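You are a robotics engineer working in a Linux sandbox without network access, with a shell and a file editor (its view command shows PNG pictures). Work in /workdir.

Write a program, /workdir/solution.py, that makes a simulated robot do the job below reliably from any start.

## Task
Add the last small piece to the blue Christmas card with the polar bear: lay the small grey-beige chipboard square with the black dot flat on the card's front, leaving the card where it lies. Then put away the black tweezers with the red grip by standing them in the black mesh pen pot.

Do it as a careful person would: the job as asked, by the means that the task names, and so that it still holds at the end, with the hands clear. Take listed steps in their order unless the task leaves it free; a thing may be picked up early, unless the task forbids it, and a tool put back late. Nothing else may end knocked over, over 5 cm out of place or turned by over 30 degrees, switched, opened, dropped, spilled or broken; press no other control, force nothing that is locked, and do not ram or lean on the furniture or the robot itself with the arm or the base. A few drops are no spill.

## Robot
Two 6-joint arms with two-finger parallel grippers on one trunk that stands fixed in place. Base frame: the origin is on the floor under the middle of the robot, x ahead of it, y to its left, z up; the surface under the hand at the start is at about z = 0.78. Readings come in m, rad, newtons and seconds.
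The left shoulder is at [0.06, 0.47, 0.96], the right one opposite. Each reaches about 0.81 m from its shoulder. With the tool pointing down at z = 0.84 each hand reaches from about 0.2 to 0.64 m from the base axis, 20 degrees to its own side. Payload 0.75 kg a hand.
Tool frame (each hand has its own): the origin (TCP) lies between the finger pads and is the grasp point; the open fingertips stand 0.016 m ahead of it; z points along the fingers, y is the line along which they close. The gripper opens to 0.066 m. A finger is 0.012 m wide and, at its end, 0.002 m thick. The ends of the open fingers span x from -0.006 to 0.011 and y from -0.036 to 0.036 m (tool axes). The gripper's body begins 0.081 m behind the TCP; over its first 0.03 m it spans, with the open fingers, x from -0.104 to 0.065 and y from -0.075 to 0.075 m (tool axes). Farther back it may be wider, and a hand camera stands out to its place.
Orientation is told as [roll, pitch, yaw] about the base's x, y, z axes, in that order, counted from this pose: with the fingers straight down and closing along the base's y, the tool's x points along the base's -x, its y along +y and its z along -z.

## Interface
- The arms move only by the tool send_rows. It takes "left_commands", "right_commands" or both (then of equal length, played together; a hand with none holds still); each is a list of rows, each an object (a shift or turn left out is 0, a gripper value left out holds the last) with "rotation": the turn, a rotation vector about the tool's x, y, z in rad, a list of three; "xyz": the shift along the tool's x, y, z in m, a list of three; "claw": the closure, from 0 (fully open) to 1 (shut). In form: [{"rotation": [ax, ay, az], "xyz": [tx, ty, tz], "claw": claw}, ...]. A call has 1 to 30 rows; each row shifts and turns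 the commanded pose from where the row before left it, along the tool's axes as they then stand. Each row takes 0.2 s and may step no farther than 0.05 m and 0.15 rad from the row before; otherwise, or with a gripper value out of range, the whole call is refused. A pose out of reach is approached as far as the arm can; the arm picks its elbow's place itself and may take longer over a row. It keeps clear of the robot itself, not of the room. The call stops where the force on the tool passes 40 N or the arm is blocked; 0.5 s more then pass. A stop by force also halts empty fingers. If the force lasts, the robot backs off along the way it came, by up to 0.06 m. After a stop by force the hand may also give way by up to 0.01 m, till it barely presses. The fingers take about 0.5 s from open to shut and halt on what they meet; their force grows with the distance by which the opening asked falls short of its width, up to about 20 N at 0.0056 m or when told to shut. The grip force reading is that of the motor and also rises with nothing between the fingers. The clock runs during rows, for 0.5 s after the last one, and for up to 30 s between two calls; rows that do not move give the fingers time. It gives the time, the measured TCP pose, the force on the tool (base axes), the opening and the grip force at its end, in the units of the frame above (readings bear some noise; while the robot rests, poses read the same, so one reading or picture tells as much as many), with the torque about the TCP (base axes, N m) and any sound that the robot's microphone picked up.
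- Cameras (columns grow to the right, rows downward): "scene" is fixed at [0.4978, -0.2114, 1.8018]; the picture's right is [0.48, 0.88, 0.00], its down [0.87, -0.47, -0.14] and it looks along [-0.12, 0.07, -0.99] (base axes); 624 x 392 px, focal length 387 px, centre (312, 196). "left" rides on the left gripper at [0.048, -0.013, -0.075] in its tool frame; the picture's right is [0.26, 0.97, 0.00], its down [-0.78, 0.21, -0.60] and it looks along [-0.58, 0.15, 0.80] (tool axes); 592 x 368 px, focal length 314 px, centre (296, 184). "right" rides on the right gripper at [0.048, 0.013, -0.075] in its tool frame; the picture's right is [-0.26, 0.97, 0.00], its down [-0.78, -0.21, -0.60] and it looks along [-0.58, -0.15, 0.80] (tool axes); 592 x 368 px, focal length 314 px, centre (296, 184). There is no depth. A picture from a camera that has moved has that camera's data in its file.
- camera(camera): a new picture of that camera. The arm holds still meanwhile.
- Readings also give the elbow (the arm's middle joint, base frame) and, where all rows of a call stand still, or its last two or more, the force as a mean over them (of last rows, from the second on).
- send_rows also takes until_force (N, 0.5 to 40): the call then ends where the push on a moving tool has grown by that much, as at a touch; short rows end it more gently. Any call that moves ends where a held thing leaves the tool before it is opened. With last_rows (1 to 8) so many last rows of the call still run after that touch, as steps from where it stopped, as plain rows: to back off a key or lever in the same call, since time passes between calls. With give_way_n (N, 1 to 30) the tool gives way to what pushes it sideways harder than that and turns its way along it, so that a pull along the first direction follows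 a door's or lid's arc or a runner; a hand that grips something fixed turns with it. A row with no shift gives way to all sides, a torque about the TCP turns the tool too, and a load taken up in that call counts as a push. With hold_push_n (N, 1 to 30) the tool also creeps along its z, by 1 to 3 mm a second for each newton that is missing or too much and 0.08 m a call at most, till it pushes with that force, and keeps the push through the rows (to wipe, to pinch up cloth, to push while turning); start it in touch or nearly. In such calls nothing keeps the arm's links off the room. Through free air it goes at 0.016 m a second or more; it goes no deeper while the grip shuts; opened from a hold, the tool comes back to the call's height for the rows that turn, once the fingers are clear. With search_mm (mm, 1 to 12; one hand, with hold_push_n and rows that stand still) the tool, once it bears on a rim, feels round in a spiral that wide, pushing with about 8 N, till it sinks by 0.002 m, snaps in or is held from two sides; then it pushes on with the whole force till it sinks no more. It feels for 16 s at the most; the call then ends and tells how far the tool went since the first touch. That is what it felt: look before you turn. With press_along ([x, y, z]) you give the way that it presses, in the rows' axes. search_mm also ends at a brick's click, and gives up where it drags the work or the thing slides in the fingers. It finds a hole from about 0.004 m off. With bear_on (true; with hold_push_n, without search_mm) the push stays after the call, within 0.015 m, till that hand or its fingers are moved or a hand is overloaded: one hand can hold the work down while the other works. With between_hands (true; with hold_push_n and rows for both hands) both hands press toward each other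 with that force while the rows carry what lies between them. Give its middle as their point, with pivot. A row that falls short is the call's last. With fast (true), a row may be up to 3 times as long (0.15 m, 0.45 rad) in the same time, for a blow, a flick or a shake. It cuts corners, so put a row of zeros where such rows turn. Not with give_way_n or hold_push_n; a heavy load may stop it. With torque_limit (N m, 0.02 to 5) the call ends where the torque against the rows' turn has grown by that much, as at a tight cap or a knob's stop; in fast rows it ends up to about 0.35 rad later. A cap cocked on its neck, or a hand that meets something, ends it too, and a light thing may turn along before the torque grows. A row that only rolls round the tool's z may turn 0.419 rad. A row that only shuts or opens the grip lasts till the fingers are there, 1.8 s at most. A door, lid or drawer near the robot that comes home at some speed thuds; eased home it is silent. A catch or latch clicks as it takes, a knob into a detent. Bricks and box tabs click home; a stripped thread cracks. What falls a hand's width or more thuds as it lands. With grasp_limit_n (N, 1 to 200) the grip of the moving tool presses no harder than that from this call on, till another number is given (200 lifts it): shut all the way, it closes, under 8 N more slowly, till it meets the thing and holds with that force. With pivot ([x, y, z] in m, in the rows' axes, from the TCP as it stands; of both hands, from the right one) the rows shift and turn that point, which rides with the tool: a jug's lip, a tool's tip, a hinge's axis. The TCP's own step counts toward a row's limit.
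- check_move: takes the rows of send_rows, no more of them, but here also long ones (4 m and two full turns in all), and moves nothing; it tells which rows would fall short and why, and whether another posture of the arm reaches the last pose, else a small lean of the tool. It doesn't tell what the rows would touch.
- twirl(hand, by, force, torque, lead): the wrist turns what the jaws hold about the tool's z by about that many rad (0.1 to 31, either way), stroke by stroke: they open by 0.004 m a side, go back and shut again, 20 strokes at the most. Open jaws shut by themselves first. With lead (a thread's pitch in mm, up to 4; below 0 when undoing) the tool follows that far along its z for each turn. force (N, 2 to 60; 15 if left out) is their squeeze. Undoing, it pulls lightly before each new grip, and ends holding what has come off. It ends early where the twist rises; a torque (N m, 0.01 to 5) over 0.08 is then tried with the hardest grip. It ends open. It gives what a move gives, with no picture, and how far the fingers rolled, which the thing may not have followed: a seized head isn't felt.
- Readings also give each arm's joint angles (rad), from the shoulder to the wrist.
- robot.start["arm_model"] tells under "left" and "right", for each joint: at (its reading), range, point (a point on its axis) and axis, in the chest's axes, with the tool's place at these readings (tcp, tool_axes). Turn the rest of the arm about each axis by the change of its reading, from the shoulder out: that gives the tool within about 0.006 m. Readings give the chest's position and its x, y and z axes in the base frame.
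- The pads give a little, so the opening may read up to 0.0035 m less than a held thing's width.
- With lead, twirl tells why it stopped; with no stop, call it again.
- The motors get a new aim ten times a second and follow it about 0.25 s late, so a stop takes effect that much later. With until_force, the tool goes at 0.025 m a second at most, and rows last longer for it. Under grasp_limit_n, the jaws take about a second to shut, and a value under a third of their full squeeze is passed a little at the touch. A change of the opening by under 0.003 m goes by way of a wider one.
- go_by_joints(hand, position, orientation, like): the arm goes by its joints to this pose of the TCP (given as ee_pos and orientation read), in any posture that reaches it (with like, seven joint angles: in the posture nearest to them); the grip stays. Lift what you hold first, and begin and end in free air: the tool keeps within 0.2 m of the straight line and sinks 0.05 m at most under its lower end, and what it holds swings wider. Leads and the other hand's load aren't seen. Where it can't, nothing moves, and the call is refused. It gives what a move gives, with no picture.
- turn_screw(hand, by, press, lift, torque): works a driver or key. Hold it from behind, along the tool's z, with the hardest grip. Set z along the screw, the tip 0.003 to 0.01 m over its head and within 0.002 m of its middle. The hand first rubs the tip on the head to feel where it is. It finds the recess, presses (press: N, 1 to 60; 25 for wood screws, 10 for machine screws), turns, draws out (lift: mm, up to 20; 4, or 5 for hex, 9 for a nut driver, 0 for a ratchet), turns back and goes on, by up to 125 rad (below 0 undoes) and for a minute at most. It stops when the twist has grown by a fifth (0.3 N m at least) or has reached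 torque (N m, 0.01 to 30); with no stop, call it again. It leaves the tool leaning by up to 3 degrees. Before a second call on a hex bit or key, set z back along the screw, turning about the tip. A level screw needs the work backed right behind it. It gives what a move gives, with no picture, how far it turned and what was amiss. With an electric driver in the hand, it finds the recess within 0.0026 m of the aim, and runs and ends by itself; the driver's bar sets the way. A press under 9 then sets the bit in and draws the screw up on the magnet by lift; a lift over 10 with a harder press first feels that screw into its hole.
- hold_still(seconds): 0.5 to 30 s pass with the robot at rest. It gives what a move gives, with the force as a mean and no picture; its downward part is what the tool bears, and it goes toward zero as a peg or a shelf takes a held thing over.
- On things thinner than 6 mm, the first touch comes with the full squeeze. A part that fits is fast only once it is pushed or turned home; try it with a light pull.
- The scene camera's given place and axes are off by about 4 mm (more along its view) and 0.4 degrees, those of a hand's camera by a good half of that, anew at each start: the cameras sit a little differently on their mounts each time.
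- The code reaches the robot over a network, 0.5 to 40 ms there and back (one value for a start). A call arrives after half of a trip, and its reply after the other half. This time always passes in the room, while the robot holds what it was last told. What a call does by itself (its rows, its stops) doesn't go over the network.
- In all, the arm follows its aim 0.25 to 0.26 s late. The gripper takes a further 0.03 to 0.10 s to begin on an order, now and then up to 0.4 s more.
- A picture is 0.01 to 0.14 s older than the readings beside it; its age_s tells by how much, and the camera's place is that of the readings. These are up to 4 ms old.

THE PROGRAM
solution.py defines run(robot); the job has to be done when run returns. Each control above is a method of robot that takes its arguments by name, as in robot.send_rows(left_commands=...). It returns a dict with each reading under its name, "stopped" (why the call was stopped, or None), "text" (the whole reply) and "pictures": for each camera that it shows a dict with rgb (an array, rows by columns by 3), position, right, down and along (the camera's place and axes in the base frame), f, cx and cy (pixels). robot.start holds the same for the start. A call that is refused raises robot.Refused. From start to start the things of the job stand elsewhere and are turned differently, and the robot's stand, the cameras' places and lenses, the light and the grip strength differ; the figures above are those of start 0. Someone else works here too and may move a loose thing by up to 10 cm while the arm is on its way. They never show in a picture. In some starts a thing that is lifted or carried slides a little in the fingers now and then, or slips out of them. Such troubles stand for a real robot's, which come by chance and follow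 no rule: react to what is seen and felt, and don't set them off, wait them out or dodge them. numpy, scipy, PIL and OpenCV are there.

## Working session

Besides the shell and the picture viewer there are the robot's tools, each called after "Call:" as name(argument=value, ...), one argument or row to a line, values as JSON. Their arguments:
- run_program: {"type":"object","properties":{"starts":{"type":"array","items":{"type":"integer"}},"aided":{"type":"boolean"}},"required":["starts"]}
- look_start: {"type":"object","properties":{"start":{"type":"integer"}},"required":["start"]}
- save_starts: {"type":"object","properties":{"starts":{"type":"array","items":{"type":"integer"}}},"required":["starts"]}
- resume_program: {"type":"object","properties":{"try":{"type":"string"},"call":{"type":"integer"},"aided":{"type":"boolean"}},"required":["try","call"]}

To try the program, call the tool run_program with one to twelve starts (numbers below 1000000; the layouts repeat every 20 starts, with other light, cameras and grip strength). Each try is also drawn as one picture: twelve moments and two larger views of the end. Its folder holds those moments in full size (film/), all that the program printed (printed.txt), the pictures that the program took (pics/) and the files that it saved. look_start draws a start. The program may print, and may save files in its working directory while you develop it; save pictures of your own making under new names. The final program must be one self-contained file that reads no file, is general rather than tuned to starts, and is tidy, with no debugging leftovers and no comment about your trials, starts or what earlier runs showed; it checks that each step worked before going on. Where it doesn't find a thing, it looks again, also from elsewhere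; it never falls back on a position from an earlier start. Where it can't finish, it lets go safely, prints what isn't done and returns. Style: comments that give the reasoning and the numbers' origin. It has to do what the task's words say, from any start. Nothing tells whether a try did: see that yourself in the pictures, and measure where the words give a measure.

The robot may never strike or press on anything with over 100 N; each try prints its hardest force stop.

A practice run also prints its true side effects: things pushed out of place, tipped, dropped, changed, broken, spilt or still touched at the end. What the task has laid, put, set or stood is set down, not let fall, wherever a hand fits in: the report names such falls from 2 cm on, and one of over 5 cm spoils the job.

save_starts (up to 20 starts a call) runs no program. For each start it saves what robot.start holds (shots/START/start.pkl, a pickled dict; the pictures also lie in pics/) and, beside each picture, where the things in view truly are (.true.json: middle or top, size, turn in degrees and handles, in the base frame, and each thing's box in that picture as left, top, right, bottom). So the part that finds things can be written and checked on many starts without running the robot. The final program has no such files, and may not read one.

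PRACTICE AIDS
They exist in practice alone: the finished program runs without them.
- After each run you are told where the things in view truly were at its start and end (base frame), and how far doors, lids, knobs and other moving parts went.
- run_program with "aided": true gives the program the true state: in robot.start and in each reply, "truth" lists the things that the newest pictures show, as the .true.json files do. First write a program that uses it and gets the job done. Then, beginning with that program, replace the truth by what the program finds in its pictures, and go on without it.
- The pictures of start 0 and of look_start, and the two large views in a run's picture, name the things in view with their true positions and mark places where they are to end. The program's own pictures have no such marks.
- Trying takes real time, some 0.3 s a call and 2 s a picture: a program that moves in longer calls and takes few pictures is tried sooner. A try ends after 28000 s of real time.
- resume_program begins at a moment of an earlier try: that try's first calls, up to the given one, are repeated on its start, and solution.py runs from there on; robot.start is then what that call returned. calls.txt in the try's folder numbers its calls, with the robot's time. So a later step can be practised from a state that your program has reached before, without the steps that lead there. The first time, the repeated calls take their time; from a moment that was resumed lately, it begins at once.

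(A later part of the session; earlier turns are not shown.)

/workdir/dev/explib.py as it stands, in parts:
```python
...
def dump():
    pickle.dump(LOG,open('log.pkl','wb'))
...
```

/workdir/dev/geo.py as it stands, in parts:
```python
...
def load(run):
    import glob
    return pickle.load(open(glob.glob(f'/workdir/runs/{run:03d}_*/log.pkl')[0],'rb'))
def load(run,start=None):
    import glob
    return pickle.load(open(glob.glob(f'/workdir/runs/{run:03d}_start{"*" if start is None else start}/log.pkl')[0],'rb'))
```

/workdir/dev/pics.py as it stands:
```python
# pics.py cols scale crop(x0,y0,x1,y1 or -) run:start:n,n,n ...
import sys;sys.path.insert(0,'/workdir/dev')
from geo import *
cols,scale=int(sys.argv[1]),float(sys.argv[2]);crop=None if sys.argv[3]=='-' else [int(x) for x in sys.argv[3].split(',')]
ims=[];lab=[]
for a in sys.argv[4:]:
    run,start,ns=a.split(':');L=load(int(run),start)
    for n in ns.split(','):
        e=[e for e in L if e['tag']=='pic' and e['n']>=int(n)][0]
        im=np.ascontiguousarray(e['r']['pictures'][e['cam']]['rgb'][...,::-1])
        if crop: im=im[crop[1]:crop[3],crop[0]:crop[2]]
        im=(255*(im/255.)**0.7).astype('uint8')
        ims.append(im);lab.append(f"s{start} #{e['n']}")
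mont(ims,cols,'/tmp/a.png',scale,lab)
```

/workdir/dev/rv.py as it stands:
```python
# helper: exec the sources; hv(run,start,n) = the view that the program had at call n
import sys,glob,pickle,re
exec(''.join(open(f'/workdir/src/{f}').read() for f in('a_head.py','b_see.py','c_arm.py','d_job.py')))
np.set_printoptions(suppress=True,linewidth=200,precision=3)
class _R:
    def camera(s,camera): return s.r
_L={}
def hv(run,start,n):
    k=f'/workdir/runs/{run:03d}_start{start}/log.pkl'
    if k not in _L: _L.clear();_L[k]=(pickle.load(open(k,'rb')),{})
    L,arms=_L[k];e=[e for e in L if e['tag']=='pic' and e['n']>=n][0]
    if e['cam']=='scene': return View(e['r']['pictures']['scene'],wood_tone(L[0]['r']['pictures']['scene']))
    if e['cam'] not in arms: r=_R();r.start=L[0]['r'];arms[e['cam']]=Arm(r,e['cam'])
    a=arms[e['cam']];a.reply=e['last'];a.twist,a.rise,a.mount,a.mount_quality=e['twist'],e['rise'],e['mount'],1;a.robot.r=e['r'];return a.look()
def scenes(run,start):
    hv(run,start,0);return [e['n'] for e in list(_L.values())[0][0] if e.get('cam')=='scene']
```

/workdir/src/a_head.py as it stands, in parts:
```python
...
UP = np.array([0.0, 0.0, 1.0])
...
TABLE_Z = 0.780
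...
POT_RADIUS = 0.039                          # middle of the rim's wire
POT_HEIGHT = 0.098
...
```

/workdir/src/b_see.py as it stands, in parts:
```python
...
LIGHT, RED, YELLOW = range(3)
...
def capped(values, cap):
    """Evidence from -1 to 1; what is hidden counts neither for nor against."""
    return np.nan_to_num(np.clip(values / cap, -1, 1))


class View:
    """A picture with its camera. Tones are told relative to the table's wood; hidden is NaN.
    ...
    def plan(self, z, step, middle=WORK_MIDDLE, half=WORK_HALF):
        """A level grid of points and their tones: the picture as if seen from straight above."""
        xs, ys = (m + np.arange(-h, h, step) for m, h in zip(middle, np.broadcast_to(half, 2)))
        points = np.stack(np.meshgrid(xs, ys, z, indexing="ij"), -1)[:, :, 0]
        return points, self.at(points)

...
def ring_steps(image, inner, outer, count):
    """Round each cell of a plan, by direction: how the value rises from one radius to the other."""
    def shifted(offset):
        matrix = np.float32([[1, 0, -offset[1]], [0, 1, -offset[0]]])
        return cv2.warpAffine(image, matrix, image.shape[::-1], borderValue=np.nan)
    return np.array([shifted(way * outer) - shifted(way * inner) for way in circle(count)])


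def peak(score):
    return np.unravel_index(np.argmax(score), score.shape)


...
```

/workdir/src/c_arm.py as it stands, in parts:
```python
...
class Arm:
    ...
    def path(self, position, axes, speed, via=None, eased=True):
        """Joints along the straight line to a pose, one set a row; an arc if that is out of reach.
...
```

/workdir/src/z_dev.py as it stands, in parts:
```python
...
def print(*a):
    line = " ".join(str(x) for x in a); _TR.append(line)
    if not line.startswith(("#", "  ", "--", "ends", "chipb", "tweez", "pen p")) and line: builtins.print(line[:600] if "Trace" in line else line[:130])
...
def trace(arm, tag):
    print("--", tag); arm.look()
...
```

```bash
cd /workdir && grep -v "find_square\|find_card\|0.2499\|look\| grip \|set_opening" runs/067_start207/trace.txt | sed -e 's/deg \[[^]]*\]//' -e 's/F \[[^]]*\]//' | cut -c1-170 | awk '/find_tweezers/{f=1} f' | grep -v "find_tweezers\|level\|touch_down" | head -90
```

```text
#67(1) t111.5 r move to [ 0.5943 -0.2732  0.93  ] err [3.  0.4 2.5]   w66.0/0.2  
#68(1) t113.0 r move to [ 0.6262 -0.2338  0.8763] err [ 1.2 -1.7  1.2]   w66.0/0.0  
#70(1) t114.5 r move to [ 0.6461 -0.2076  0.8461] err [-1.5 -1.4 -1. ]   w66.0/0.0  
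#76(4) t131.2 r move to [ 0.6827 -0.1508  0.8204] err [3.1 1.3 6.3]   w28.5/0.1  
#81(4) t139.8 r move to [ 0.6815 -0.1493  0.8204] err [-0.2 -0.6 -5. ]   w28.5/0.1  
#93(1) t152.9 r move to [ 0.6871 -0.1505  0.8285] err [ 0.7 -0.1  1.3]   w14.7/7.7  tweezers[0.694, -0.142, 0.809] y-105.0 t1
#95(1) t159.5 r move to [ 0.3421 -0.2648  0.9814] err [214.6  -6.8 -16.7]   w0.0/25.7 ! tweezers[0.465, -0.296, 0.785] y-172.0 t4
Setback: stopped in row 11 (right hand): the held thing left the tool; the commanded pose is now the measured one
#98(1) t164.5 r move to [ 0.5569 -0.2719  0.9682] err [1.2 0.7 1.5]   w20.0/0.1  
#101(2) t173.0 r move to [ 0.5586 -0.2712  0.9933] err [-1.3 -0.4 -2.9]   w32.0/0.0  
    find_pot [ 334. -260.  780.] y0.0
    shows_in_pot False
#105(1) t187.3 r move to [ 0.3856 -0.3005  0.93  ] err [-2.4 -3.2  7.6]   w66.0/0.0  pen pot[0.287, -0.223, 0.829] y-120.0 t0
#108(3) t190.8 r move to [ 0.3918 -0.2987  0.9106] err [ 0.  -0.1  3. ]   w66.0/0.1  pen pot[0.284, -0.219, 0.829] y-120.0 t0
#110(1) t192.5 r move to [ 0.4142 -0.3049  0.8631] err [-2.4  1.3  2.3]   w66.0/0.1  
#114(2) t200.6 r move to [ 0.4615 -0.2969  0.8117] err [-0.6 -0.5 -0.4]   w25.7/0.1  
#124(1) t210.8 r move to [ 0.4634 -0.2971  0.8182] err [2.2 0.9 9.3]   w15.0/6.5  tweezers[0.468, -0.295, 0.812] y-174.0 t6
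#125(1) t213.0 r move to [ 0.4441 -0.3069  0.93  ] err [ 0.9 -1.1  9.5]   w15.0/6.1  tweezers[0.448, -0.307, 0.925] y-174.0 t6
#125(0) t213.0 r move to [ 0.335  -0.26    0.9938] err [110.  -48.  -54.3]   w15.0/6.1 ! 
Setback: the right hand cannot reach [ 0.399 -0.288  0.994]
#127(1) t215.1 r move to [ 0.4368 -0.3101  0.93  ] err [-2.2  0.  -1.7]   w14.7/9.5  tweezers[0.437, -0.309, 0.914] y-173.0 t5
#129(2) t218.3 r move to [ 0.4629 -0.2975  0.818 ] err [-1.1 -0.6 -0.2]   w14.7/9.6  tweezers[0.464, -0.297, 0.803] y-174.0 t5
#130(1) t219.7 r move to [ 0.4629 -0.2975  0.807 ] err [-3.  -0.9 -1.8]   w14.7/9.5  tweezers[0.462, -0.297, 0.79] y-174.0 t4
#134(2) t224.8 r move to [ 0.4639 -0.2969  0.8012] err [1.  0.4 0. ]   w14.7/9.6  tweezers[0.467, -0.295, 0.786] y-174.0 t5
#137(2) t228.7 r move to [ 0.4654 -0.2965  0.8163] err [-0.1 -0.1 -2. ]   w23.8/0.0  
#138(1) t230.5 r move to [ 0.4416 -0.3087  0.93  ] err [3.3 2.3 1.6]   w23.8/0.0  
    find_pot [ 294. -208.  780.] y0.0
    shows_in_pot False
#142(1) t242.4 r move to [ 0.3866 -0.3024  0.93  ] err [-2.1 -0.9 -1.6]   w65.5/0.0  
#144(2) t244.7 r move to [ 0.3928 -0.3004  0.9106] err [ 0.1 -0.1 -0. ]   w65.5/0.0  
#146(1) t246.4 r move to [ 0.4154 -0.3051  0.8631] err [-2.5  0.2 -0.9]   w65.5/0.1  
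#150(2) t253.6 r move to [ 0.4602 -0.2959  0.8127] err [-0.9 -1.1 -0.5]   w27.0/0.1  
#160(1) t263.9 r move to [ 0.463  -0.2947  0.8189] err [ 0.  -0.3  3.2]   w14.7/9.4  tweezers[0.467, -0.294, 0.807] y-173.0 t5
#161(1) t266.3 r move to [ 0.4264 -0.3072  0.93  ] err [1.3 0.6 4.3]   w14.7/9.1  tweezers[0.432, -0.305, 0.919] y-173.0 t5
#162(1) t270.7 r move to [ 0.2956 -0.2076  0.9906] err [ 0.3 -0.6 -0.3]   w14.7/9.1  tweezers[0.285, -0.203, 0.981] y153.0 t65
    find_rim None
#164(1) t275.4 r move to [ 0.2674 -0.2378  1.05  ] err [1.5 3.7 1.3]   w14.7/8.9  tweezers[0.268, -0.236, 1.036] y-130.0 t17
    find_rim [ 286. -216.  774.] y0.0
#166(1) t283.8 r move to [ 0.2856 -0.2176  0.9846] err [-3.6  2.   0.1]   w14.7/8.9  tweezers[0.294, -0.209, 0.976] y37.0 t65
    find_rim [ 281. -214.  776.] y0.0
#168(1) t289.8 r move to [ 0.2935 -0.2081  0.9056] err [-4.7 -1.2 -2.2]   w14.7/9.1  tweezers[0.302, -0.202, 0.895] y37.0 t64
    find_rim None
#170(1) t293.2 r move to [ 0.2935 -0.2081  0.9866] err [-0.2  0.9  2.5]   w14.7/9.4  tweezers[0.305, -0.201, 0.98] y36.0 t65
#172(2) t302.9 r move to [ 0.2825 -0.2132  0.9866] err [ 1.8 -0.9 -2.5]   w14.5/8.1  tweezers[0.271, -0.211, 0.975] y165.0 t63
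    find_rim [ 285. -219.  776.] y0.0
#174(1) t305.9 r move to [ 0.272  -0.2143  0.9056] err [-2.7 -3.  -3.2]   w14.5/8.8  tweezers[0.256, -0.214, 0.894] y166.0 t63
    find_rim None
#176(1) t307.6 r move to [ 0.272  -0.2143  0.9866] err [ 0.5 -1.  -1.8]   w14.5/8.2  tweezers[0.259, -0.212, 0.976] y166.0 t63
#177(1) t314.2 r move to [ 0.2835 -0.2198  0.9866] err [ 0.8 -0.5  3.4]   w14.5/8.9  tweezers[0.299, -0.224, 0.982] y-10.0 t63
    find_rim [ 283. -217.  782.] y0.0
#179(1) t317.6 r move to [ 0.296  -0.2217  0.9116] err [-0.4 -4.9 -2.4]   w14.5/8.0  tweezers[0.311, -0.23, 0.901] y-8.0 t60
    find_rim None
#181(1) t319.6 r move to [ 0.296  -0.2217  0.9926] err [-0.5 -0.6 -0.4]   w14.5/8.2  tweezers[0.311, -0.226, 0.984] y-10.0 t61
#183(2) t327.1 r move to [ 0.2845 -0.2162  0.9926] err [1.3 0.3 1.1]   w14.5/8.6  tweezers[0.272, -0.213, 0.984] y166.0 t56
    find_rim [ 284. -220.  774.] y0.0
#185(1) t330.3 r move to [ 0.271  -0.2153  0.9036] err [-1.9 -2.8 -3.4]   w14.5/8.7  tweezers[0.255, -0.215, 0.891] y164.0 t56
    find_rim None
#187(1) t332.1 r move to [ 0.271  -0.2153  0.9846] err [ 0.2 -0.8 -2.4]   w14.5/8.5  tweezers[0.257, -0.213, 0.973] y165.0 t54
Setback: the hand does not see the pot
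#189(1) t334.1 r move to [ 0.2709 -0.2162  0.98  ] err [ 0.3 -0.8 -1.3]   w14.5/8.7  tweezers[0.257, -0.214, 0.969] y164.0 t54
#190(1) t337.7 r move to [ 0.4188 -0.3094  0.93  ] err [ 2.4 -1.8  3.2]   w14.5/8.9  tweezers[0.426, -0.31, 0.915] y-175.0 t18
#191(1) t340.0 r move to [ 0.4629 -0.295   0.8188] err [-0.4 -1.4  0.5]   w14.5/8.7  tweezers[0.467, -0.295, 0.801] y-174.0 t17
#192(1) t341.3 r move to [ 0.4629 -0.295   0.8078] err [-0.6 -1.5  0.5]   w14.5/8.4  tweezers[0.466, -0.295, 0.79] y-174.0 t12
#195(1) t345.1 r move to [ 0.4648 -0.2945  0.8038] err [-1.1 -1.2  0.5]   w14.5/8.9  tweezers[0.466, -0.295, 0.786] y-174.0 t4
#197(1) t347.5 r move to [ 0.4637 -0.2951  0.8201] err [ 0.1 -0.3 -0.4]   w23.5/0.0  
#198(1) t349.5 r move to [ 0.4245 -0.3084  0.93  ] err [2.3 2.5 1.8]   w23.5/0.1  
    find_pot [ 294. -208.  780.] y0.0
    shows_in_pot False
#202(1) t361.2 r move to [ 0.3861 -0.3014  0.93  ] err [-0.5 -1.3 -2.1]   w66.0/0.1  
#203(1) t362.4 r move to [ 0.3923 -0.2994  0.9106] err [0.7 1.2 2.2]   w66.0/0.1  
#205(1) t364.0 r move to [ 0.4152 -0.3045  0.8631] err [ 0.9 -0.4  1.6]   w66.0/0.1  
#209(2) t371.5 r move to [ 0.4597 -0.2961  0.8127] err [-1.3 -0.5 -0.2]   w27.0/0.0  
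#220(1) t381.9 r move to [ 0.4672 -0.292   0.8198] err [2.7 1.  4.7]   w14.7/9.2  tweezers[0.469, -0.29, 0.808] y-170.0 t5
#221(1) t384.0 r move to [ 0.4322 -0.3046  0.93  ] err [0.9 1.7 1.9]   w14.7/9.1  tweezers[0.432, -0.302, 0.916] y-170.0 t5
#222(1) t388.6 r move to [ 0.298  -0.2066  0.9902] err [-0.2 -2.   0.8]   w14.7/8.9  tweezers[0.283, -0.201, 0.986] y154.0 t61
    find_rim None
#224(1) t393.2 r move to [ 0.2674 -0.2378  1.05  ] err [0.5 3.6 0.4]   w14.5/8.3  tweezers[0.263, -0.241, 1.034] y-129.0 t10
    find_rim [ 286. -219.  786.] y0.0
#226(1) t401.3 r move to [ 0.2852 -0.2232  0.9962] err [-2.2  3.4  1.1]   w14.5/8.5  tweezers[0.299, -0.211, 0.993] y38.0 t57
    find_rim [ 282. -216.  782.] y0.0
#228(1) t406.9 r move to [ 0.2942 -0.2126  0.9112] err [-5.1 -3.2 -2.8]   w14.5/8.1  tweezers[0.306, -0.206, 0.904] y37.0 t56
    find_rim None
#230(1) t410.1 r move to [ 0.2942 -0.2126  0.9922] err [-1.7 -1.8  3.1]   w14.5/8.8  tweezers[0.309, -0.206, 0.991] y37.0 t58
#232(2) t419.7 r move to [ 0.2855 -0.2136  0.9922] err [ 2.5 -3.5 -3.4]   w13.0/8.6  tweezers[0.268, -0.212, 0.986] y167.0 t44
    find_rim [ 284. -220.  776.] y0.0
#234(1) t422.6 r move to [ 0.273  -0.2138  0.9052] err [-1.4 -2.7  0.2]   w13.0/8.8  tweezers[0.252, -0.211, 0.903] y167.0 t45
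    find_rim None
#236(1) t424.4 r move to [ 0.273  -0.2138  0.9862] err [-0.8 -1.7 -4.1]   w13.0/8.4  tweezers[0.252, -0.21, 0.979] y168.0 t45
#237(1) t430.8 r move to [ 0.28   -0.2214  0.9862] err [0.2 0.6 1.7]   w12.5/7.0  tweezers[0.299, -0.232, 0.987] y-26.0 t43
    find_rim [ 285. -214.  776.] y0.0
```

```bash
cd /workdir && python dev/pics.py 3 0.87 - 67:207:163,165,167,169,173,175,178,180,186; cat dev/rimstat.py; grep -v "find_square\|find_card\|0.2499\|look\| grip \|set_opening" runs/067_start207/trace.txt | sed -e 's/deg \[[^]]*\]//' -e 's/F \[[^]]*\]//' | cut -c1-170 | awk '/#237/{f=1} f' | grep -v "find_tweezers\|level\|touch_down" | tail -22
```

```text
import glob,re,sys,numpy as np
out=[]
for f in sorted(glob.glob('/workdir/runs/*/trace.txt')):
    run=int(f.split('/')[-2][:3])
    if run not in map(int,sys.argv[1:]): continue
    L=open(f).read().split('\n');seq=[];pot=None
    for i,l in enumerate(L):
        m=re.match(r'\s+find_(pot|rim) \[(.*)\]',l)
        if m:
            v=np.array(m.group(2).split(),float)
            if m.group(1)=='pot':
                if len(seq)>=2: break
                pot=v;seq=[]
            else: seq.append((int(re.match(r'#(\d+)',L[i-1]).group(1)),v))
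    if len(seq)>=2: print(f.split('/')[-2],[s[0] for s in seq],'scene',pot[:2]-seq[1][1][:2],'first',seq[0][1]-seq[1][1],'z',seq[0][1][2],seq[1][1][2])
    find_pot [ 294. -208.  780.] y0.0
    shows_in_pot False
#262(1) t479.7 r move to [ 0.3812 -0.2967  0.93  ] err [-1.6 -2.4 -1. ]   w66.0/0.1  
#263(1) t480.8 r move to [ 0.3872 -0.2945  0.9106] err [2.3 0.4 2.5]   w66.0/0.0  
#265(1) t482.5 r move to [ 0.4101 -0.2984  0.8631] err [-2.2  2.2  0. ]   w66.0/0.0  
#269(2) t490.0 r move to [ 0.4549 -0.2883  0.8127] err [-1.6 -0.3  0.7]   w27.0/0.1  
#279(1) t499.9 r move to [ 0.4614 -0.2862  0.8192] err [1.9 1.  4.8]   w14.7/9.5  tweezers[0.463, -0.284, 0.808] y-171.0 t6
#280(1) t502.2 r move to [ 0.4255 -0.3     0.93  ] err [3.5 1.1 3.3]   w14.7/9.8  tweezers[0.428, -0.298, 0.918] y-171.0 t6
#281(1) t506.8 r move to [ 0.2963 -0.2085  0.9904] err [ 0.1 -1.9  0.1]   w14.7/9.4  tweezers[0.283, -0.203, 0.986] y153.0 t65
    find_rim None
#283(1) t511.9 r move to [ 0.2674 -0.2378  1.05  ] err [-0.6  1.1  2.3]   w14.7/9.1  tweezers[0.263, -0.243, 1.037] y-130.0 t15
    find_rim [ 286. -217.  782.] y0.0
#285(1) t520.5 r move to [ 0.2844 -0.2188  0.9924] err [-1.3  2.1  4.5]   w14.5/7.6  tweezers[0.3, -0.208, 0.992] y36.0 t56
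    find_rim [ 281. -213.  774.] y0.0
#287(1) t527.1 r move to [ 0.2924 -0.2073  0.9034] err [-4.8 -2.5 -2.2]   w14.5/7.7  tweezers[0.306, -0.2, 0.897] y38.0 t52
    find_rim [ 282. -218.  778.] y0.0
#289(1) t531.3 r move to [ 0.2934 -0.2123  0.8754] err [-3.  -3.3  0.3]   w14.5/7.8  tweezers[0.308, -0.205, 0.872] y38.0 t53 pen pot[0.286, -0.218, 0.829] y-121.0 t1
#292(2) t543.7 r move to [ 0.2934 -0.2123  0.9884] err [-2.3  0.7  2.9]   w21.5/0.1  
#294(1) t547.5 r move to [ 0.2674 -0.2272  0.9884] err [-0.1  1.4  5.9]   w66.0/0.1  
    find_rim [ 284. -214.  780.] y0.0
    shows_in_pot True
# end 
```

View /tmp/a.png

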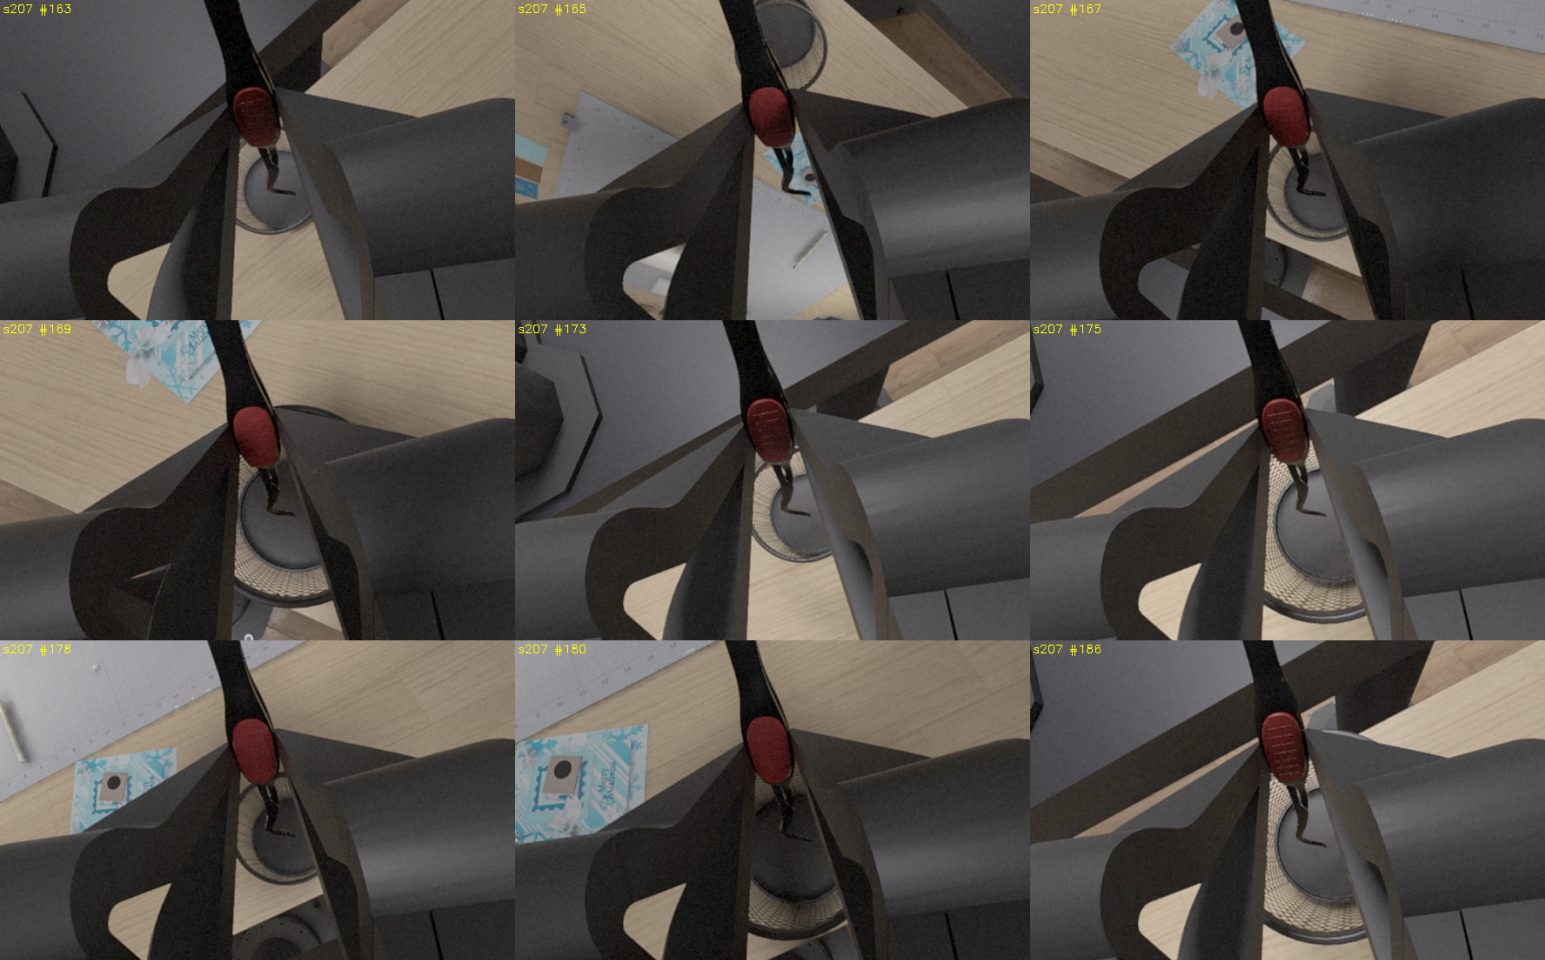

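```bash
cd /workdir && cat > dev/cacherim.py <<'EOF'
# caches the rim evidence (sum and visible count by rise and cell) of every rim sighting in /tmp/rim
exec(open('/workdir/dev/rv.py').read())
import os
from multiprocessing import Pool
cv2.setNumThreads(1)
os.makedirs('/tmp/rim',exist_ok=True)
def one(d):
    name=d.split('/')[-1];run,start=map(int,name.split('_start'))
    if os.path.exists(f'/tmp/rim/{name}.pkl'): return
    try: hv(run,start,0);tr=open(d+'/trace.txt').read().split('\n')
    except Exception: return
    P=lambda l:(lambda m:m and (np.array(m[1].split(),float)/1e3,))(re.match(r'\s+find_\w+ \[(.*)\] y(.*)',l))
    pot=None;out=[];src=None
    for i,l in enumerate(tr[:-2]):
        if ('find_rim' in l or 'find_pot' in l) and P(l): pot=P(l)[0];src=l.split()[0]
        if ' move to' in l: z=float(re.search(r'to \[(.*?)\]',l)[1].split()[2])
        if ' look ' in l and 'find_rim' in tr[i+1]:
            k=int(re.match(r'#(\d+)',l)[1]);v=hv(run,start,k)
            kind='after' if 'shows_in' in tr[i+2] else 'half' if z<0.94 else 'wide' if z>1.03 else 'above'
            out.append(dict(name=f'{run}:{start}:{k}',kind=kind,pot=pot,src=src,found=P(tr[i+1]),v={**v.__dict__,'tones':v.tones.astype('float16')}))
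    pickle.dump(out,open(f'/tmp/rim/{name}.pkl','wb'))
if __name__=='__main__':
    with Pool(2) as p: p.map(one,sorted(glob.glob('/workdir/runs/0[3-9][0-9]_start*')),1)
EOF
python dev/cacherim.py; cat > /tmp/t.py <<'EOF'
exec(open('/workdir/dev/rv.py').read())
from multiprocessing import Pool
cv2.setNumThreads(1)
def unpack(d):
    v=View.__new__(View);v.__dict__.update(d);v.tones=v.tones.astype('float32');return v
def one(f):
    out=[]
    for e in pickle.load(open(f,'rb')):
        if e['kind'] not in('half','above'): continue
        view=unpack(e.pop('v'));S=[];V=[];Q=[];step=0.001
        for rise in np.arange(-0.014, 0.015, 0.002):
            points, tones = view.plan(TABLE_Z + POT_HEIGHT + rise, step, e['pot'], POT_RADIUS + 0.034)
            rim = ring_steps(tones[..., LIGHT], POT_RADIUS / step, POT_RADIUS / step + 2.5, 48)[:,43:-43,43:-43]
            S.append(capped(rim, 0.9).mean(0));V.append(np.isfinite(rim).mean(0));Q.append(points[43:-43,43:-43]-UP*POT_HEIGHT-e['pot'])
        out.append({**e,'S':np.float16(S),'V':np.float16(V),'Q':np.float16(Q)})
    return out
if __name__=='__main__':
    with Pool(2) as p: R=sum(p.map(one,sorted(glob.glob('/tmp/rim/*.pkl')),1),[])
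    pickle.dump(R,open('/tmp/rimS.pkl','wb'))
    for kind in('above','half'):
        rows=[]
        for e in R:
            if e['kind']==kind:
                k=peak(e['S']);rows.append((float(e['S'][k]),float(e['V'][k]),(e['Q'][k]*1e3).round(),e['name']))
        rows.sort(key=lambda r:r[0]);print(kind,len(rows),np.percentile([r[0] for r in rows],[10,25,50,75]))
        for r in rows[:26]: print('  %.2f vis %.2f'%r[:2],*r[2:])
        print(np.percentile([r[2] for r in rows if r[0]>0.25],[2,16,50,84,98],axis=0))
EOF
OMP_NUM_THREADS=1 python /tmp/t.py
```

```text
above 109 [0.284 0.393 0.487 0.542]
  0.17 vis 0.52 [ 11.  -3. -12.] 67:207:163
  0.18 vis 0.27 [-9. -8.  8.] 67:207:223
  0.19 vis 0.31 [-10. -12. -10.] 67:207:282
  0.23 vis 0.29 [1. 6. 0.] 67:207:238
  0.24 vis 0.27 [-1. -5.  2.] 67:207:244
  0.24 vis 0.35 [ 4. -5.  0.] 67:207:173
  0.25 vis 0.35 [-5.  2.  2.] 67:207:167
  0.26 vis 0.29 [ 2. -4. -6.] 67:207:233
  0.27 vis 0.38 [ 1. -3. -8.] 67:207:184
  0.27 vis 0.35 [-2.  2.  6.] 67:207:178
  0.28 vis 0.35 [-4.  3. -4.] 67:207:227
  0.28 vis 0.65 [  8.  -3. -14.] 46:166:78
  0.29 vis 0.75 [13. -1.  4.] 38:151:58
  0.30 vis 0.40 [-5.  4. -8.] 67:207:286
  0.31 vis 0.56 [5. 5. 8.] 46:160:121
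  0.31 vis 0.77 [ 8. -9.  2.] 30:125:60
  0.32 vis 0.60 [-4. -2. 10.] 30:127:59
  0.32 vis 0.60 [-8.  4. 10.] 46:165:59
  0.35 vis 0.75 [10. -1. -6.] 46:169:55
  0.36 vis 0.65 [-2. -1. -4.] 38:152:135
  0.36 vis 0.67 [ 3. -2. -6.] 30:134:114
  0.36 vis 0.67 [-5. -4. -2.] 31:142:54
  0.37 vis 0.69 [  4.  -4. -14.] 30:128:57
  0.37 vis 0.56 [-6.  2.  4.] 38:149:55
  0.37 vis 0.67 [-2.  0. -2.] 38:153:58
  0.38 vis 0.62 [-3.  8.  0.] 31:143:52
[[-11.98 -16.98 -11.96]
 [ -5.    -9.    -3.68]
 [  0.    -1.     0.  ]
 [  8.     6.84   4.  ]
 [ 11.98  13.96  10.  ]]
half 105 [0.371 0.453 0.486 0.526]
  0.16 vis 0.42 [ 13.  -5. -14.] 67:207:229
  0.16 vis 0.23 [ -2.   5. -14.] 67:207:180
  0.16 vis 0.21 [ 2. -3. -4.] 67:207:186
  0.18 vis 0.48 [-25.  30.  14.] 67:207:175
  0.19 vis 0.19 [-4. -1. -8.] 67:207:240
  0.19 vis 0.54 [-30. -24.   6.] 67:207:246
  0.19 vis 0.60 [-26. -30.  14.] 67:207:235
  0.21 vis 0.29 [ 1. -3.  2.] 67:207:169
  0.25 vis 0.33 [ 1. -5.  4.] 67:207:288
  0.30 vis 0.33 [-3. 17. 18.] 30:128:59
  0.36 vis 0.40 [-5. 17.  2.] 30:125:62
  0.39 vis 0.40 [-1.  1. -2.] 50:174:45
  0.39 vis 0.42 [-18.   2.  10.] 46:169:57
  0.40 vis 0.48 [ 2. -3. -6.] 60:189:61
  0.41 vis 0.48 [ 2. -1. -2.] 64:197:78
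  0.42 vis 0.46 [-22.   6.   0.] 38:151:60
  0.43 vis 0.48 [ 2.  5. -2.] 48:175:70
  0.43 vis 0.46 [ 3. -2. -2.] 64:205:191
  0.44 vis 0.48 [-1. -1. -2.] 60:187:180
  0.44 vis 0.46 [ 2.  4. -2.] 60:190:92
  0.44 vis 0.50 [0. 2. 0.] 56:174:55
  0.44 vis 0.52 [0. 0. 0.] 48:177:65
  0.45 vis 0.50 [ 0. -6.  0.] 60:191:61
  0.45 vis 0.54 [ 2.  1. -2.] 60:188:65
  0.45 vis 0.50 [0. 0. 0.] 67:216:106
  0.45 vis 0.52 [ 0. -3. -4.] 48:171:57
[[-7.88 -5.   -8.16]
 [-2.   -2.   -2.  ]
 [ 0.    0.    0.  ]
 [ 1.    3.    2.  ]
 [ 3.    6.88  6.32]]
```

```bash
cd /workdir && python dev/pics.py 3 0.87 - 60:187:178,180 64:197:78 67:207:145,147,151; grep "find_tweezers" runs/067_start207/trace.txt | sed -n '8,22p'; cat src/c_arm.py
```

```text
    find_tweezers [ 467.9 -284.4  780. ] y4.0
    find_tweezers [ 459.3 -296.1  780. ] y2.0
    find_tweezers [ 459.8 -296.   780. ] y4.0
    find_tweezers [ 458.7 -296.   780. ] y4.0
    find_tweezers [ 459.2 -296.1  780. ] y4.0
    find_tweezers [ 459.7 -296.6  780. ] y4.0
    find_tweezers [ 468.3 -283.4  780. ] y2.0
    find_tweezers [ 460.3 -294.8  780. ] y2.0
    find_tweezers [ 460.7 -294.8  780. ] y2.0
    find_tweezers [ 458.8 -294.9  780. ] y2.0
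    find_tweezers [ 459.1 -294.7  780. ] y2.0
    find_tweezers [ 460.1 -295.   780. ] y2.0
    find_tweezers [ 467.8 -282.5  780. ] y2.0
    find_tweezers [ 460.  -294.2  780. ] y2.0
    find_tweezers [ 459.9 -294.3  780. ] y2.0
# ---------------------------------------------------------------- the arm

JOINTS = [0, 1, 3, 4, 5, 6]     # the readings have a seventh entry that does not move
SHOULDER, ELBOW, WRIST = 1, 2, 4
STRETCHED = 0.95                # the elbow's angle under which friction can stop a move, see in_turns


class Kinematics:
    """One arm: a waist, a shoulder and an elbow, then a wrist whose three axes meet in a point."""

    def __init__(self, start, side):
        model = start["arm_model"][side]
        chest, chest_axes = np.array(start["chest position"]), np.array(start["chest axes"])
        self.points = np.array(model["point"])[JOINTS] @ chest_axes + chest
        self.axes = np.array(model["axis"])[JOINTS] @ chest_axes
        self.tcp = model["tcp"] @ chest_axes + chest
        self.tool = Rotation.from_matrix((model["tool_axes"] @ chest_axes).T).as_matrix()
        # From here on the model is told for all joints at zero.
        self.tcp, self.tool, self.points, self.axes = self.chain(-np.array(model["at"])[JOINTS])
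        self.limits = np.array(model["range"])[JOINTS] + [0.03, -0.03]
        # A nearly straight elbow makes friction read as a large force, a nearly straight wrist
        # spins its two rolls, and a fully bent one brings the gripper up to the forearm.
        self.limits[ELBOW, 0] = 0.52
        self.limits[WRIST] = 0.15, 2.03

    def chain(self, joints):
        """The TCP, the tool's axes, and a point on each joint's axis with that axis."""
        turn, shift, points, axes = np.eye(3), np.zeros(3), [], []
        for point, axis, step in zip(self.points, self.axes, rotation(self.axes * joints[:, None])):
            points.append(turn @ point + shift)
            axes.append(turn @ axis)
            turn, shift = turn @ step, shift + turn @ (point - step @ point)
        return turn @ self.tcp + shift, turn @ self.tool, np.array(points), np.array(axes)

    def forward(self, joints):
        return self.chain(joints)[:2]

    def inverse(self, position, axes):
        """The joints for a pose, elbow up and wrist bent down; stretched if it is too far."""
        shoulder, elbow, wrist = self.points[[1, 2, 4]]
        aim = position + axes @ self.tool.T @ (wrist - self.tcp) - shoulder
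        upper, fore = (complex(link[0], link[2]) for link in (elbow - shoulder, wrist - elbow))
        span = complex(np.hypot(*aim[:2]), aim[2])
        cosine = (abs(span) ** 2 - abs(upper) ** 2 - abs(fore) ** 2) / (2 * abs(upper * fore))
        bend = np.angle(fore / upper) + np.arccos(np.clip(cosine, -1, 1))
        dip = np.angle((upper + fore * np.exp(-1j * bend)) / span)
        return self.with_wrist([np.arctan2(aim[1], aim[0]) * np.sign(self.axes[0, 2]), dip, bend], axes)

    def with_wrist(self, joints, axes):
        """The first three of these joints, and the wrist's three that give the tool these axes."""
        joints = np.r_[joints[:3], 0, 0, 0]
        basis = np.column_stack([self.axes[3], self.axes[4], np.cross(self.axes[3], self.axes[4])])
        rest = self.tool @ self.forward(joints)[1].T @ axes @ self.tool.T
        joints[3:] = Rotation.from_matrix(basis.T @ rest @ basis).as_euler("XYX")
        joints[5] *= np.sign(self.axes[3] @ self.axes[5])
        return joints

    def allows(self, joints):
        return bool(np.all((joints > self.limits[:, 0]) & (joints < self.limits[:, 1])))

    def in_turns(self, path):
        """The path, with shoulder and elbow taking turns where the arm is stretched.

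        When they turn against each other their friction reads as up to 24 N over the sine of the
        arm's bend, which nears the 40 N of a force stop from an elbow angle of 0.95 down. The joint
        that raises the hand goes first. A repeated row is a pause that lets the two slacken.
        """
        stretched = np.flatnonzero(path[:, ELBOW] < STRETCHED)
        if len(stretched) == 0:
            return path
        first, last = max(stretched[0] - 1, 0), stretched[-1] + 1
        part = path[first:last + 1]
        done = np.r_[0, np.cumsum(np.linalg.norm(np.diff(part, axis=0), axis=1) + 1e-9)]
        change = part[-1] - part[0]
        legs = part[0] + change * done[:, None] / done[-1]
        axes = [self.forward(joints)[1] for joints in part]
        if change[SHOULDER] * change[ELBOW] < 0:
            lowering = np.arange(6) == (SHOULDER if change[SHOULDER] > 0 else ELBOW)
            legs = np.vstack([np.where(lowering, part[0], legs), np.where(lowering, legs, legs[-1])])
            axes += axes[-1:] * len(part)
        legs = np.array(list(map(self.with_wrist, legs, axes)))
        legs[:, WRIST] = np.clip(legs[:, WRIST], *self.limits[WRIST])
        return np.vstack([path[:first + 1], legs, path[last + 1:]])

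    def lag(self, joints):
        """How far each joint's command is from the joint: by sag, and either way by friction.

        The figures are fitted to the readings; both grow with the lever that the weight has.
        """
        tcp, _, points, axes = self.chain(joints)
        outward = np.cross(axes[1], UP)
        arm, forearm = (points[4] - points[1]) @ outward - 0.45, (tcp - points[2]) @ outward - 0.3
        sag = [0, -0.017 - 0.05 * arm, -0.006 - 0.056 * forearm, -0.001, -0.001, 0]
        friction = [0.0026, 0.02 + 0.03 * arm, 0.008, 0.0036, 0.005, 0.0033]
        return np.array(sag), np.array(friction)


def on_finger(points, side, opening):
    """Points of a finger in tool axes; side is the sign of that finger's y."""
    return (np.asarray(points) + [0, opening / 2, 0]) * [1, side, 1]


def camera_mount(view, opening):
    """Where the hand's camera truly sits, from the fingertips' outline in a view in tool axes."""
    corners = np.array([TIP_NEAR + 0.018 * EDGE_NEAR, TIP_NEAR, TIP_FAR, TIP_FAR + 0.015 * EDGE_FAR])
    shares = np.linspace(0.15, 0.85, 10)[:, None]
    edge = np.vstack([a + (b - a) * shares for a, b in zip(corners, corners[1:])])
    points = np.vstack([on_finger(edge, side, opening) for side in (-1, 1)])
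    along = np.gradient(view.project(points).reshape(2, 3, -1, 2), axis=2)
    normals = (along[..., ::-1] * [1, -1] * np.reshape([1, -1], (2, 1, 1, 1))).reshape(-1, 2)
    normals /= np.linalg.norm(normals, axis=1, keepdims=True)

    def outline(shift):
        pixels = view.project(points - shift)
        return pixels, pixels + normals

    light = np.exp(view.tones[..., LIGHT])
    shifts = np.mgrid[-8:9, -8:9, -8:9].reshape(3, -1).T * 0.001
    pixels = outline(shifts[:, None])[0]
    score = capped(np.log(sample(light, pixels + 3 * normals) / sample(light, pixels - 3 * normals)), 0.7)
    shift, share = fit_outline(light, outline, shifts[score.sum(1).argmax()], np.full(3, 0.003))
    return view.position + shift, share


class Arm:
    """One arm with its camera. Poses in and out are true ones, as far as they are known."""

    def __init__(self, robot, side):
        self.robot, self.side, self.reply = robot, side, robot.start
        self.model = Kinematics(robot.start, side)
        self.shoulder = self.model.points[1]
        self.twist, self.rise = np.eye(3), 0.0      # from the read pose to the true one
        # At rest the shoulder and the elbow hang this much under their command.
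        self.command = self.joints + [0, -0.009, -0.006, 0, 0, 0]
        self.adrift = False                         # whether a stop has left the command unknown
        self.learnt_lag = np.zeros((2, 6))          # beyond the model's, turning back and forth
        self.spare_reach = 0.004                    # left over in plans; more once one has fallen short
        picture = robot.start["pictures"][side]
        self.wood = wood_tone(picture)
        position, axes = self.read_pose
        self.given_mount = View(picture, self.wood).moved(position, axes.T, -position)
        self.mount, self.mount_quality = camera_mount(self.given_mount, self.opening)

    @property
    def read_pose(self):
        turn = Rotation.from_euler("xyz", self.reply[self.side + "_orientation"]).as_matrix()
        return np.array(self.reply[self.side + "_ee_pos"]), turn @ hand_axes(0.0)

    @property
    def pose(self):
        position, axes = self.read_pose
        return position + UP * self.rise, self.twist @ axes

    @property
    def joints(self):
        return self.model.inverse(*self.read_pose)

    @property
    def wrist(self):
        return self.model.chain(self.joints)[2][WRIST] + UP * self.rise

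    @property
    def opening(self):
        return self.reply[self.side + "_width"]

    def joints_for(self, position, axes):
        return self.model.inverse(position - UP * self.rise, self.twist.T @ axes)

    def reaches(self, position, axes):
        return self.model.allows(self.joints_for(position, axes))

    def bearing(self, place):
        return direction(place - self.shoulder)

    # ---- moving

    def send(self, commands, claw=None, **options):
        """Play joint commands as rows, one each."""
        for first in range(0, len(commands), 30):
            rows = []
            for command in commands[first:first + 30]:
                (p0, r0), (p1, r1) = self.model.forward(self.command), self.model.forward(command)
                rows.append({"xyz": (r0.T @ (p1 - p0)).tolist(),
                             "rotation": rotation_vector(r0.T @ r1).tolist(),
                             **({} if claw is None else {"claw": claw})})
                self.command = command
            self.reply = self.robot.send_rows(**{self.side + "_commands": rows}, **options)
            if self.reply["stopped"] or (claw is None and "out of reach" in self.reply["text"]):
                self.command, self.adrift = self.joints, True
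                raise Setback(self.reply["stopped"] or f"the {self.side} arm fell short")

    def path(self, position, axes, speed, via=None, eased=True):
        """Joints along the straight line to a pose, one set a row; an arc if that is out of reach.

        With via, the hand first takes on its new axes on the way to that point.
        """
        lead = [self.joints] if via is None else self.path(via, axes, speed, eased=False)
        start, goal = lead[-1], self.joints_for(position, axes)
        if not self.model.allows(goal):
            self.spare_reach += 0.01 * (goal[ELBOW] <= self.model.limits[ELBOW, 0])
            raise Setback(f"the {self.side} hand cannot reach {np.round(position, 3)}")
        begin, end = self.model.forward(start)[0], self.model.forward(goal)[0]
        # A row takes 0.2 s; the joints may turn 3 rad for each metre of that speed.
        length = max(np.linalg.norm(end - begin), np.linalg.norm(goal - start) / 3)
        count = int(length / (0.2 * speed)) + 1
        # The last row's way is spread over three, so that the arm does not swing on.
        shares = (np.r_[1:count, [count - 0.45, count - 0.15] * eased, count] / count)[:, None]
        arc = start + (goal - start) * shares
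        line = np.array([self.model.inverse(point, self.model.forward(joints)[1])
                         for point, joints in zip(begin + (end - begin) * shares, arc)])
        path = np.vstack([start, line if self.model.allows(line) else arc])
        return np.vstack([lead, self.model.in_turns(path)[1:]])

    def follow(self, path):
        """Lead each joint by its lag, the way that it turns. Gives the ways that they last turned."""
        ways, last_ways, commands = np.zeros(6), np.zeros(6), [self.command]
        anchor = path[0]
        for before, joints in zip(path, path[1:]):
            if not (joints - before)[[SHOULDER, ELBOW]].any():
                ways[[SHOULDER, ELBOW]] = 0
            # Less than a step of the encoders (1.5 mrad) is not worth crossing the friction for.
            turning = np.abs(joints - anchor) > 0.001
            ways = np.where(turning, np.sign(joints - anchor), ways)
            anchor, last_ways = np.where(turning, joints, anchor), np.where(turning, ways, last_ways)
            sag, friction = self.model.lag(joints)
            learnt = self.learnt_lag.mean(0) + ways * np.diff(self.learnt_lag, axis=0)[0] / 2
            command = joints + sag + ways * friction + learnt
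            (p0, r0), (p1, r1) = self.model.forward(commands[-1]), self.model.forward(command)
            size = max(np.linalg.norm(p1 - p0) / 0.047, np.linalg.norm(rotation_vector(r0.T @ r1)) / 0.14)
            commands += list(np.linspace(commands[-1], command, int(size) + 2)[1:])
        self.send(commands[1:])
        return last_ways

    def move(self, position, axes, speed=0.18, within=0.004, via=None):
        """Go through free air to a pose, and correct until the readings are this close to it."""
        nearest = np.inf
        for _ in range(4):
            path, via = self.path(position, axes, speed, via), None
            ways = self.follow(path)
            short = path[-1] - self.joints
            if self.adrift:
                # The arm sags after a stop; where the next move ends tells what the command is.
                self.command, self.adrift = self.command - short, False
            else:
                self.learnt_lag += 0.6 * np.clip(short, -0.008, 0.008) * [ways < 0, ways > 0]
                self.learnt_lag = np.clip(self.learnt_lag, -0.025, 0.025)
            nearest = min(nearest, np.linalg.norm(self.pose[0] - position))
            if nearest < within:
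                return
        if nearest > within + 0.006:
            raise Setback(f"the {self.side} hand is held up on its way")

    def shift(self, offset, **options):
        position, axes = self.pose
        self.move(position + offset, axes, **options)

    def touch_down(self, position, axes, press):
        """Lower onto a surface expected at this pose, until the hand stays `press` above its aim.

        The force readings are mostly friction, but the soft arm is a spring of under 1 N a mm.
        Gives how far above the expected height the hand has stopped.
        """
        for depth in np.arange(press + 0.001, press + 0.012, 0.002):
            self.follow(self.path(position - UP * depth, axes, 0.02))
            above = self.pose[0][2] - position[2]
            if above + depth > press:
                # Left like this, the joints would creep on and pin the fingers to the table.
                neutral = self.joints + self.model.lag(self.joints)[0] + self.learnt_lag.mean(0)
                self.send(np.linspace(self.command, neutral, 4)[1:3])
                return self.pose[0][2] - position[2]
        raise Setback("no surface was felt where it was seen")

    def lift_off(self, height):
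        """Raise the fingertips by a millimetre or so. Only the wrist moves that finely."""
        goal = self.pose[0][2] + height
        tcp, _, points, axes = self.model.chain(self.joints)
        levers = np.cross(axes, tcp - points)[:, 2] * (np.arange(6) > ELBOW)
        for _ in range(8):
            if self.pose[0][2] >= goal:
                break
            self.send([self.command + 0.0007 * levers / (levers @ levers)])

    def set_opening(self, opening, **options):
        self.send([self.command] * 2, float(np.clip(1 - opening / FULL_OPENING, 0, 1)), **options)

    def grip(self, force):
        """Shut the fingers with this force, wait until they stand, and give their opening."""
        for _ in range(5):
            before = self.opening
            self.set_opening(0.0, grasp_limit_n=force)
            if abs(before - self.opening) < 0.0004:
                break
        return self.opening

    # ---- looking

    def look(self):
        """A view from the hand with the fingers blanked out; view.hand is the hand's pose then."""
        view = View(self.robot.camera(camera=self.side)["pictures"][self.side], self.wood)
        axes = view.axes @ self.given_mount.axes.T
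        position = view.position - axes @ self.given_mount.position
        if self.mount_quality < 0.95 and self.opening > 0.06:
            again = camera_mount(view.moved(position, axes.T, -position), self.opening)
            if again[1] > self.mount_quality:
                self.mount, self.mount_quality = again
        view.position = position + axes @ self.mount
        blade = [TIP_NEAR, TIP_FAR, TIP_NEAR + 0.065 * EDGE_NEAR, TIP_FAR + 0.085 * EDGE_FAR,
                 [-0.02, 0.07, -0.05]]
        root = [[0.016, 0.024, -0.029], [0.016, 0.09, -0.029], [-0.02, 0.07, -0.05]]
        for part, side in product((blade, root), (-1, 1)):
            view.hide(position + on_finger(part, side, self.opening) @ axes.T)
        view = view.moved(position, self.twist, UP * self.rise)
        view.hand = position + UP * self.rise, self.twist @ axes
        return view

    def level(self, first, second, places):
        """Correct the hand's pose from two views and a thing's place in each; gives the second anew."""
        position, axes = second.hand
        turn, rise = level_error((first, second), (first.hand[0], position), places)
        if np.linalg.norm(rotation_vector(turn @ self.twist)) > 12 * DEG or abs(self.rise + rise) > 0.02:
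            raise Setback("the pictures give no likely tilt and height of the hand")
        self.twist, self.rise = turn @ self.twist, self.rise + rise
        view = second.moved(position, turn, UP * rise)
        view.hand = position + UP * rise, turn @ axes
        return view

    def forget_level(self):
        """The correction holds only near the posture in which it was found."""
        self.twist, self.rise = np.eye(3), 0.0
```

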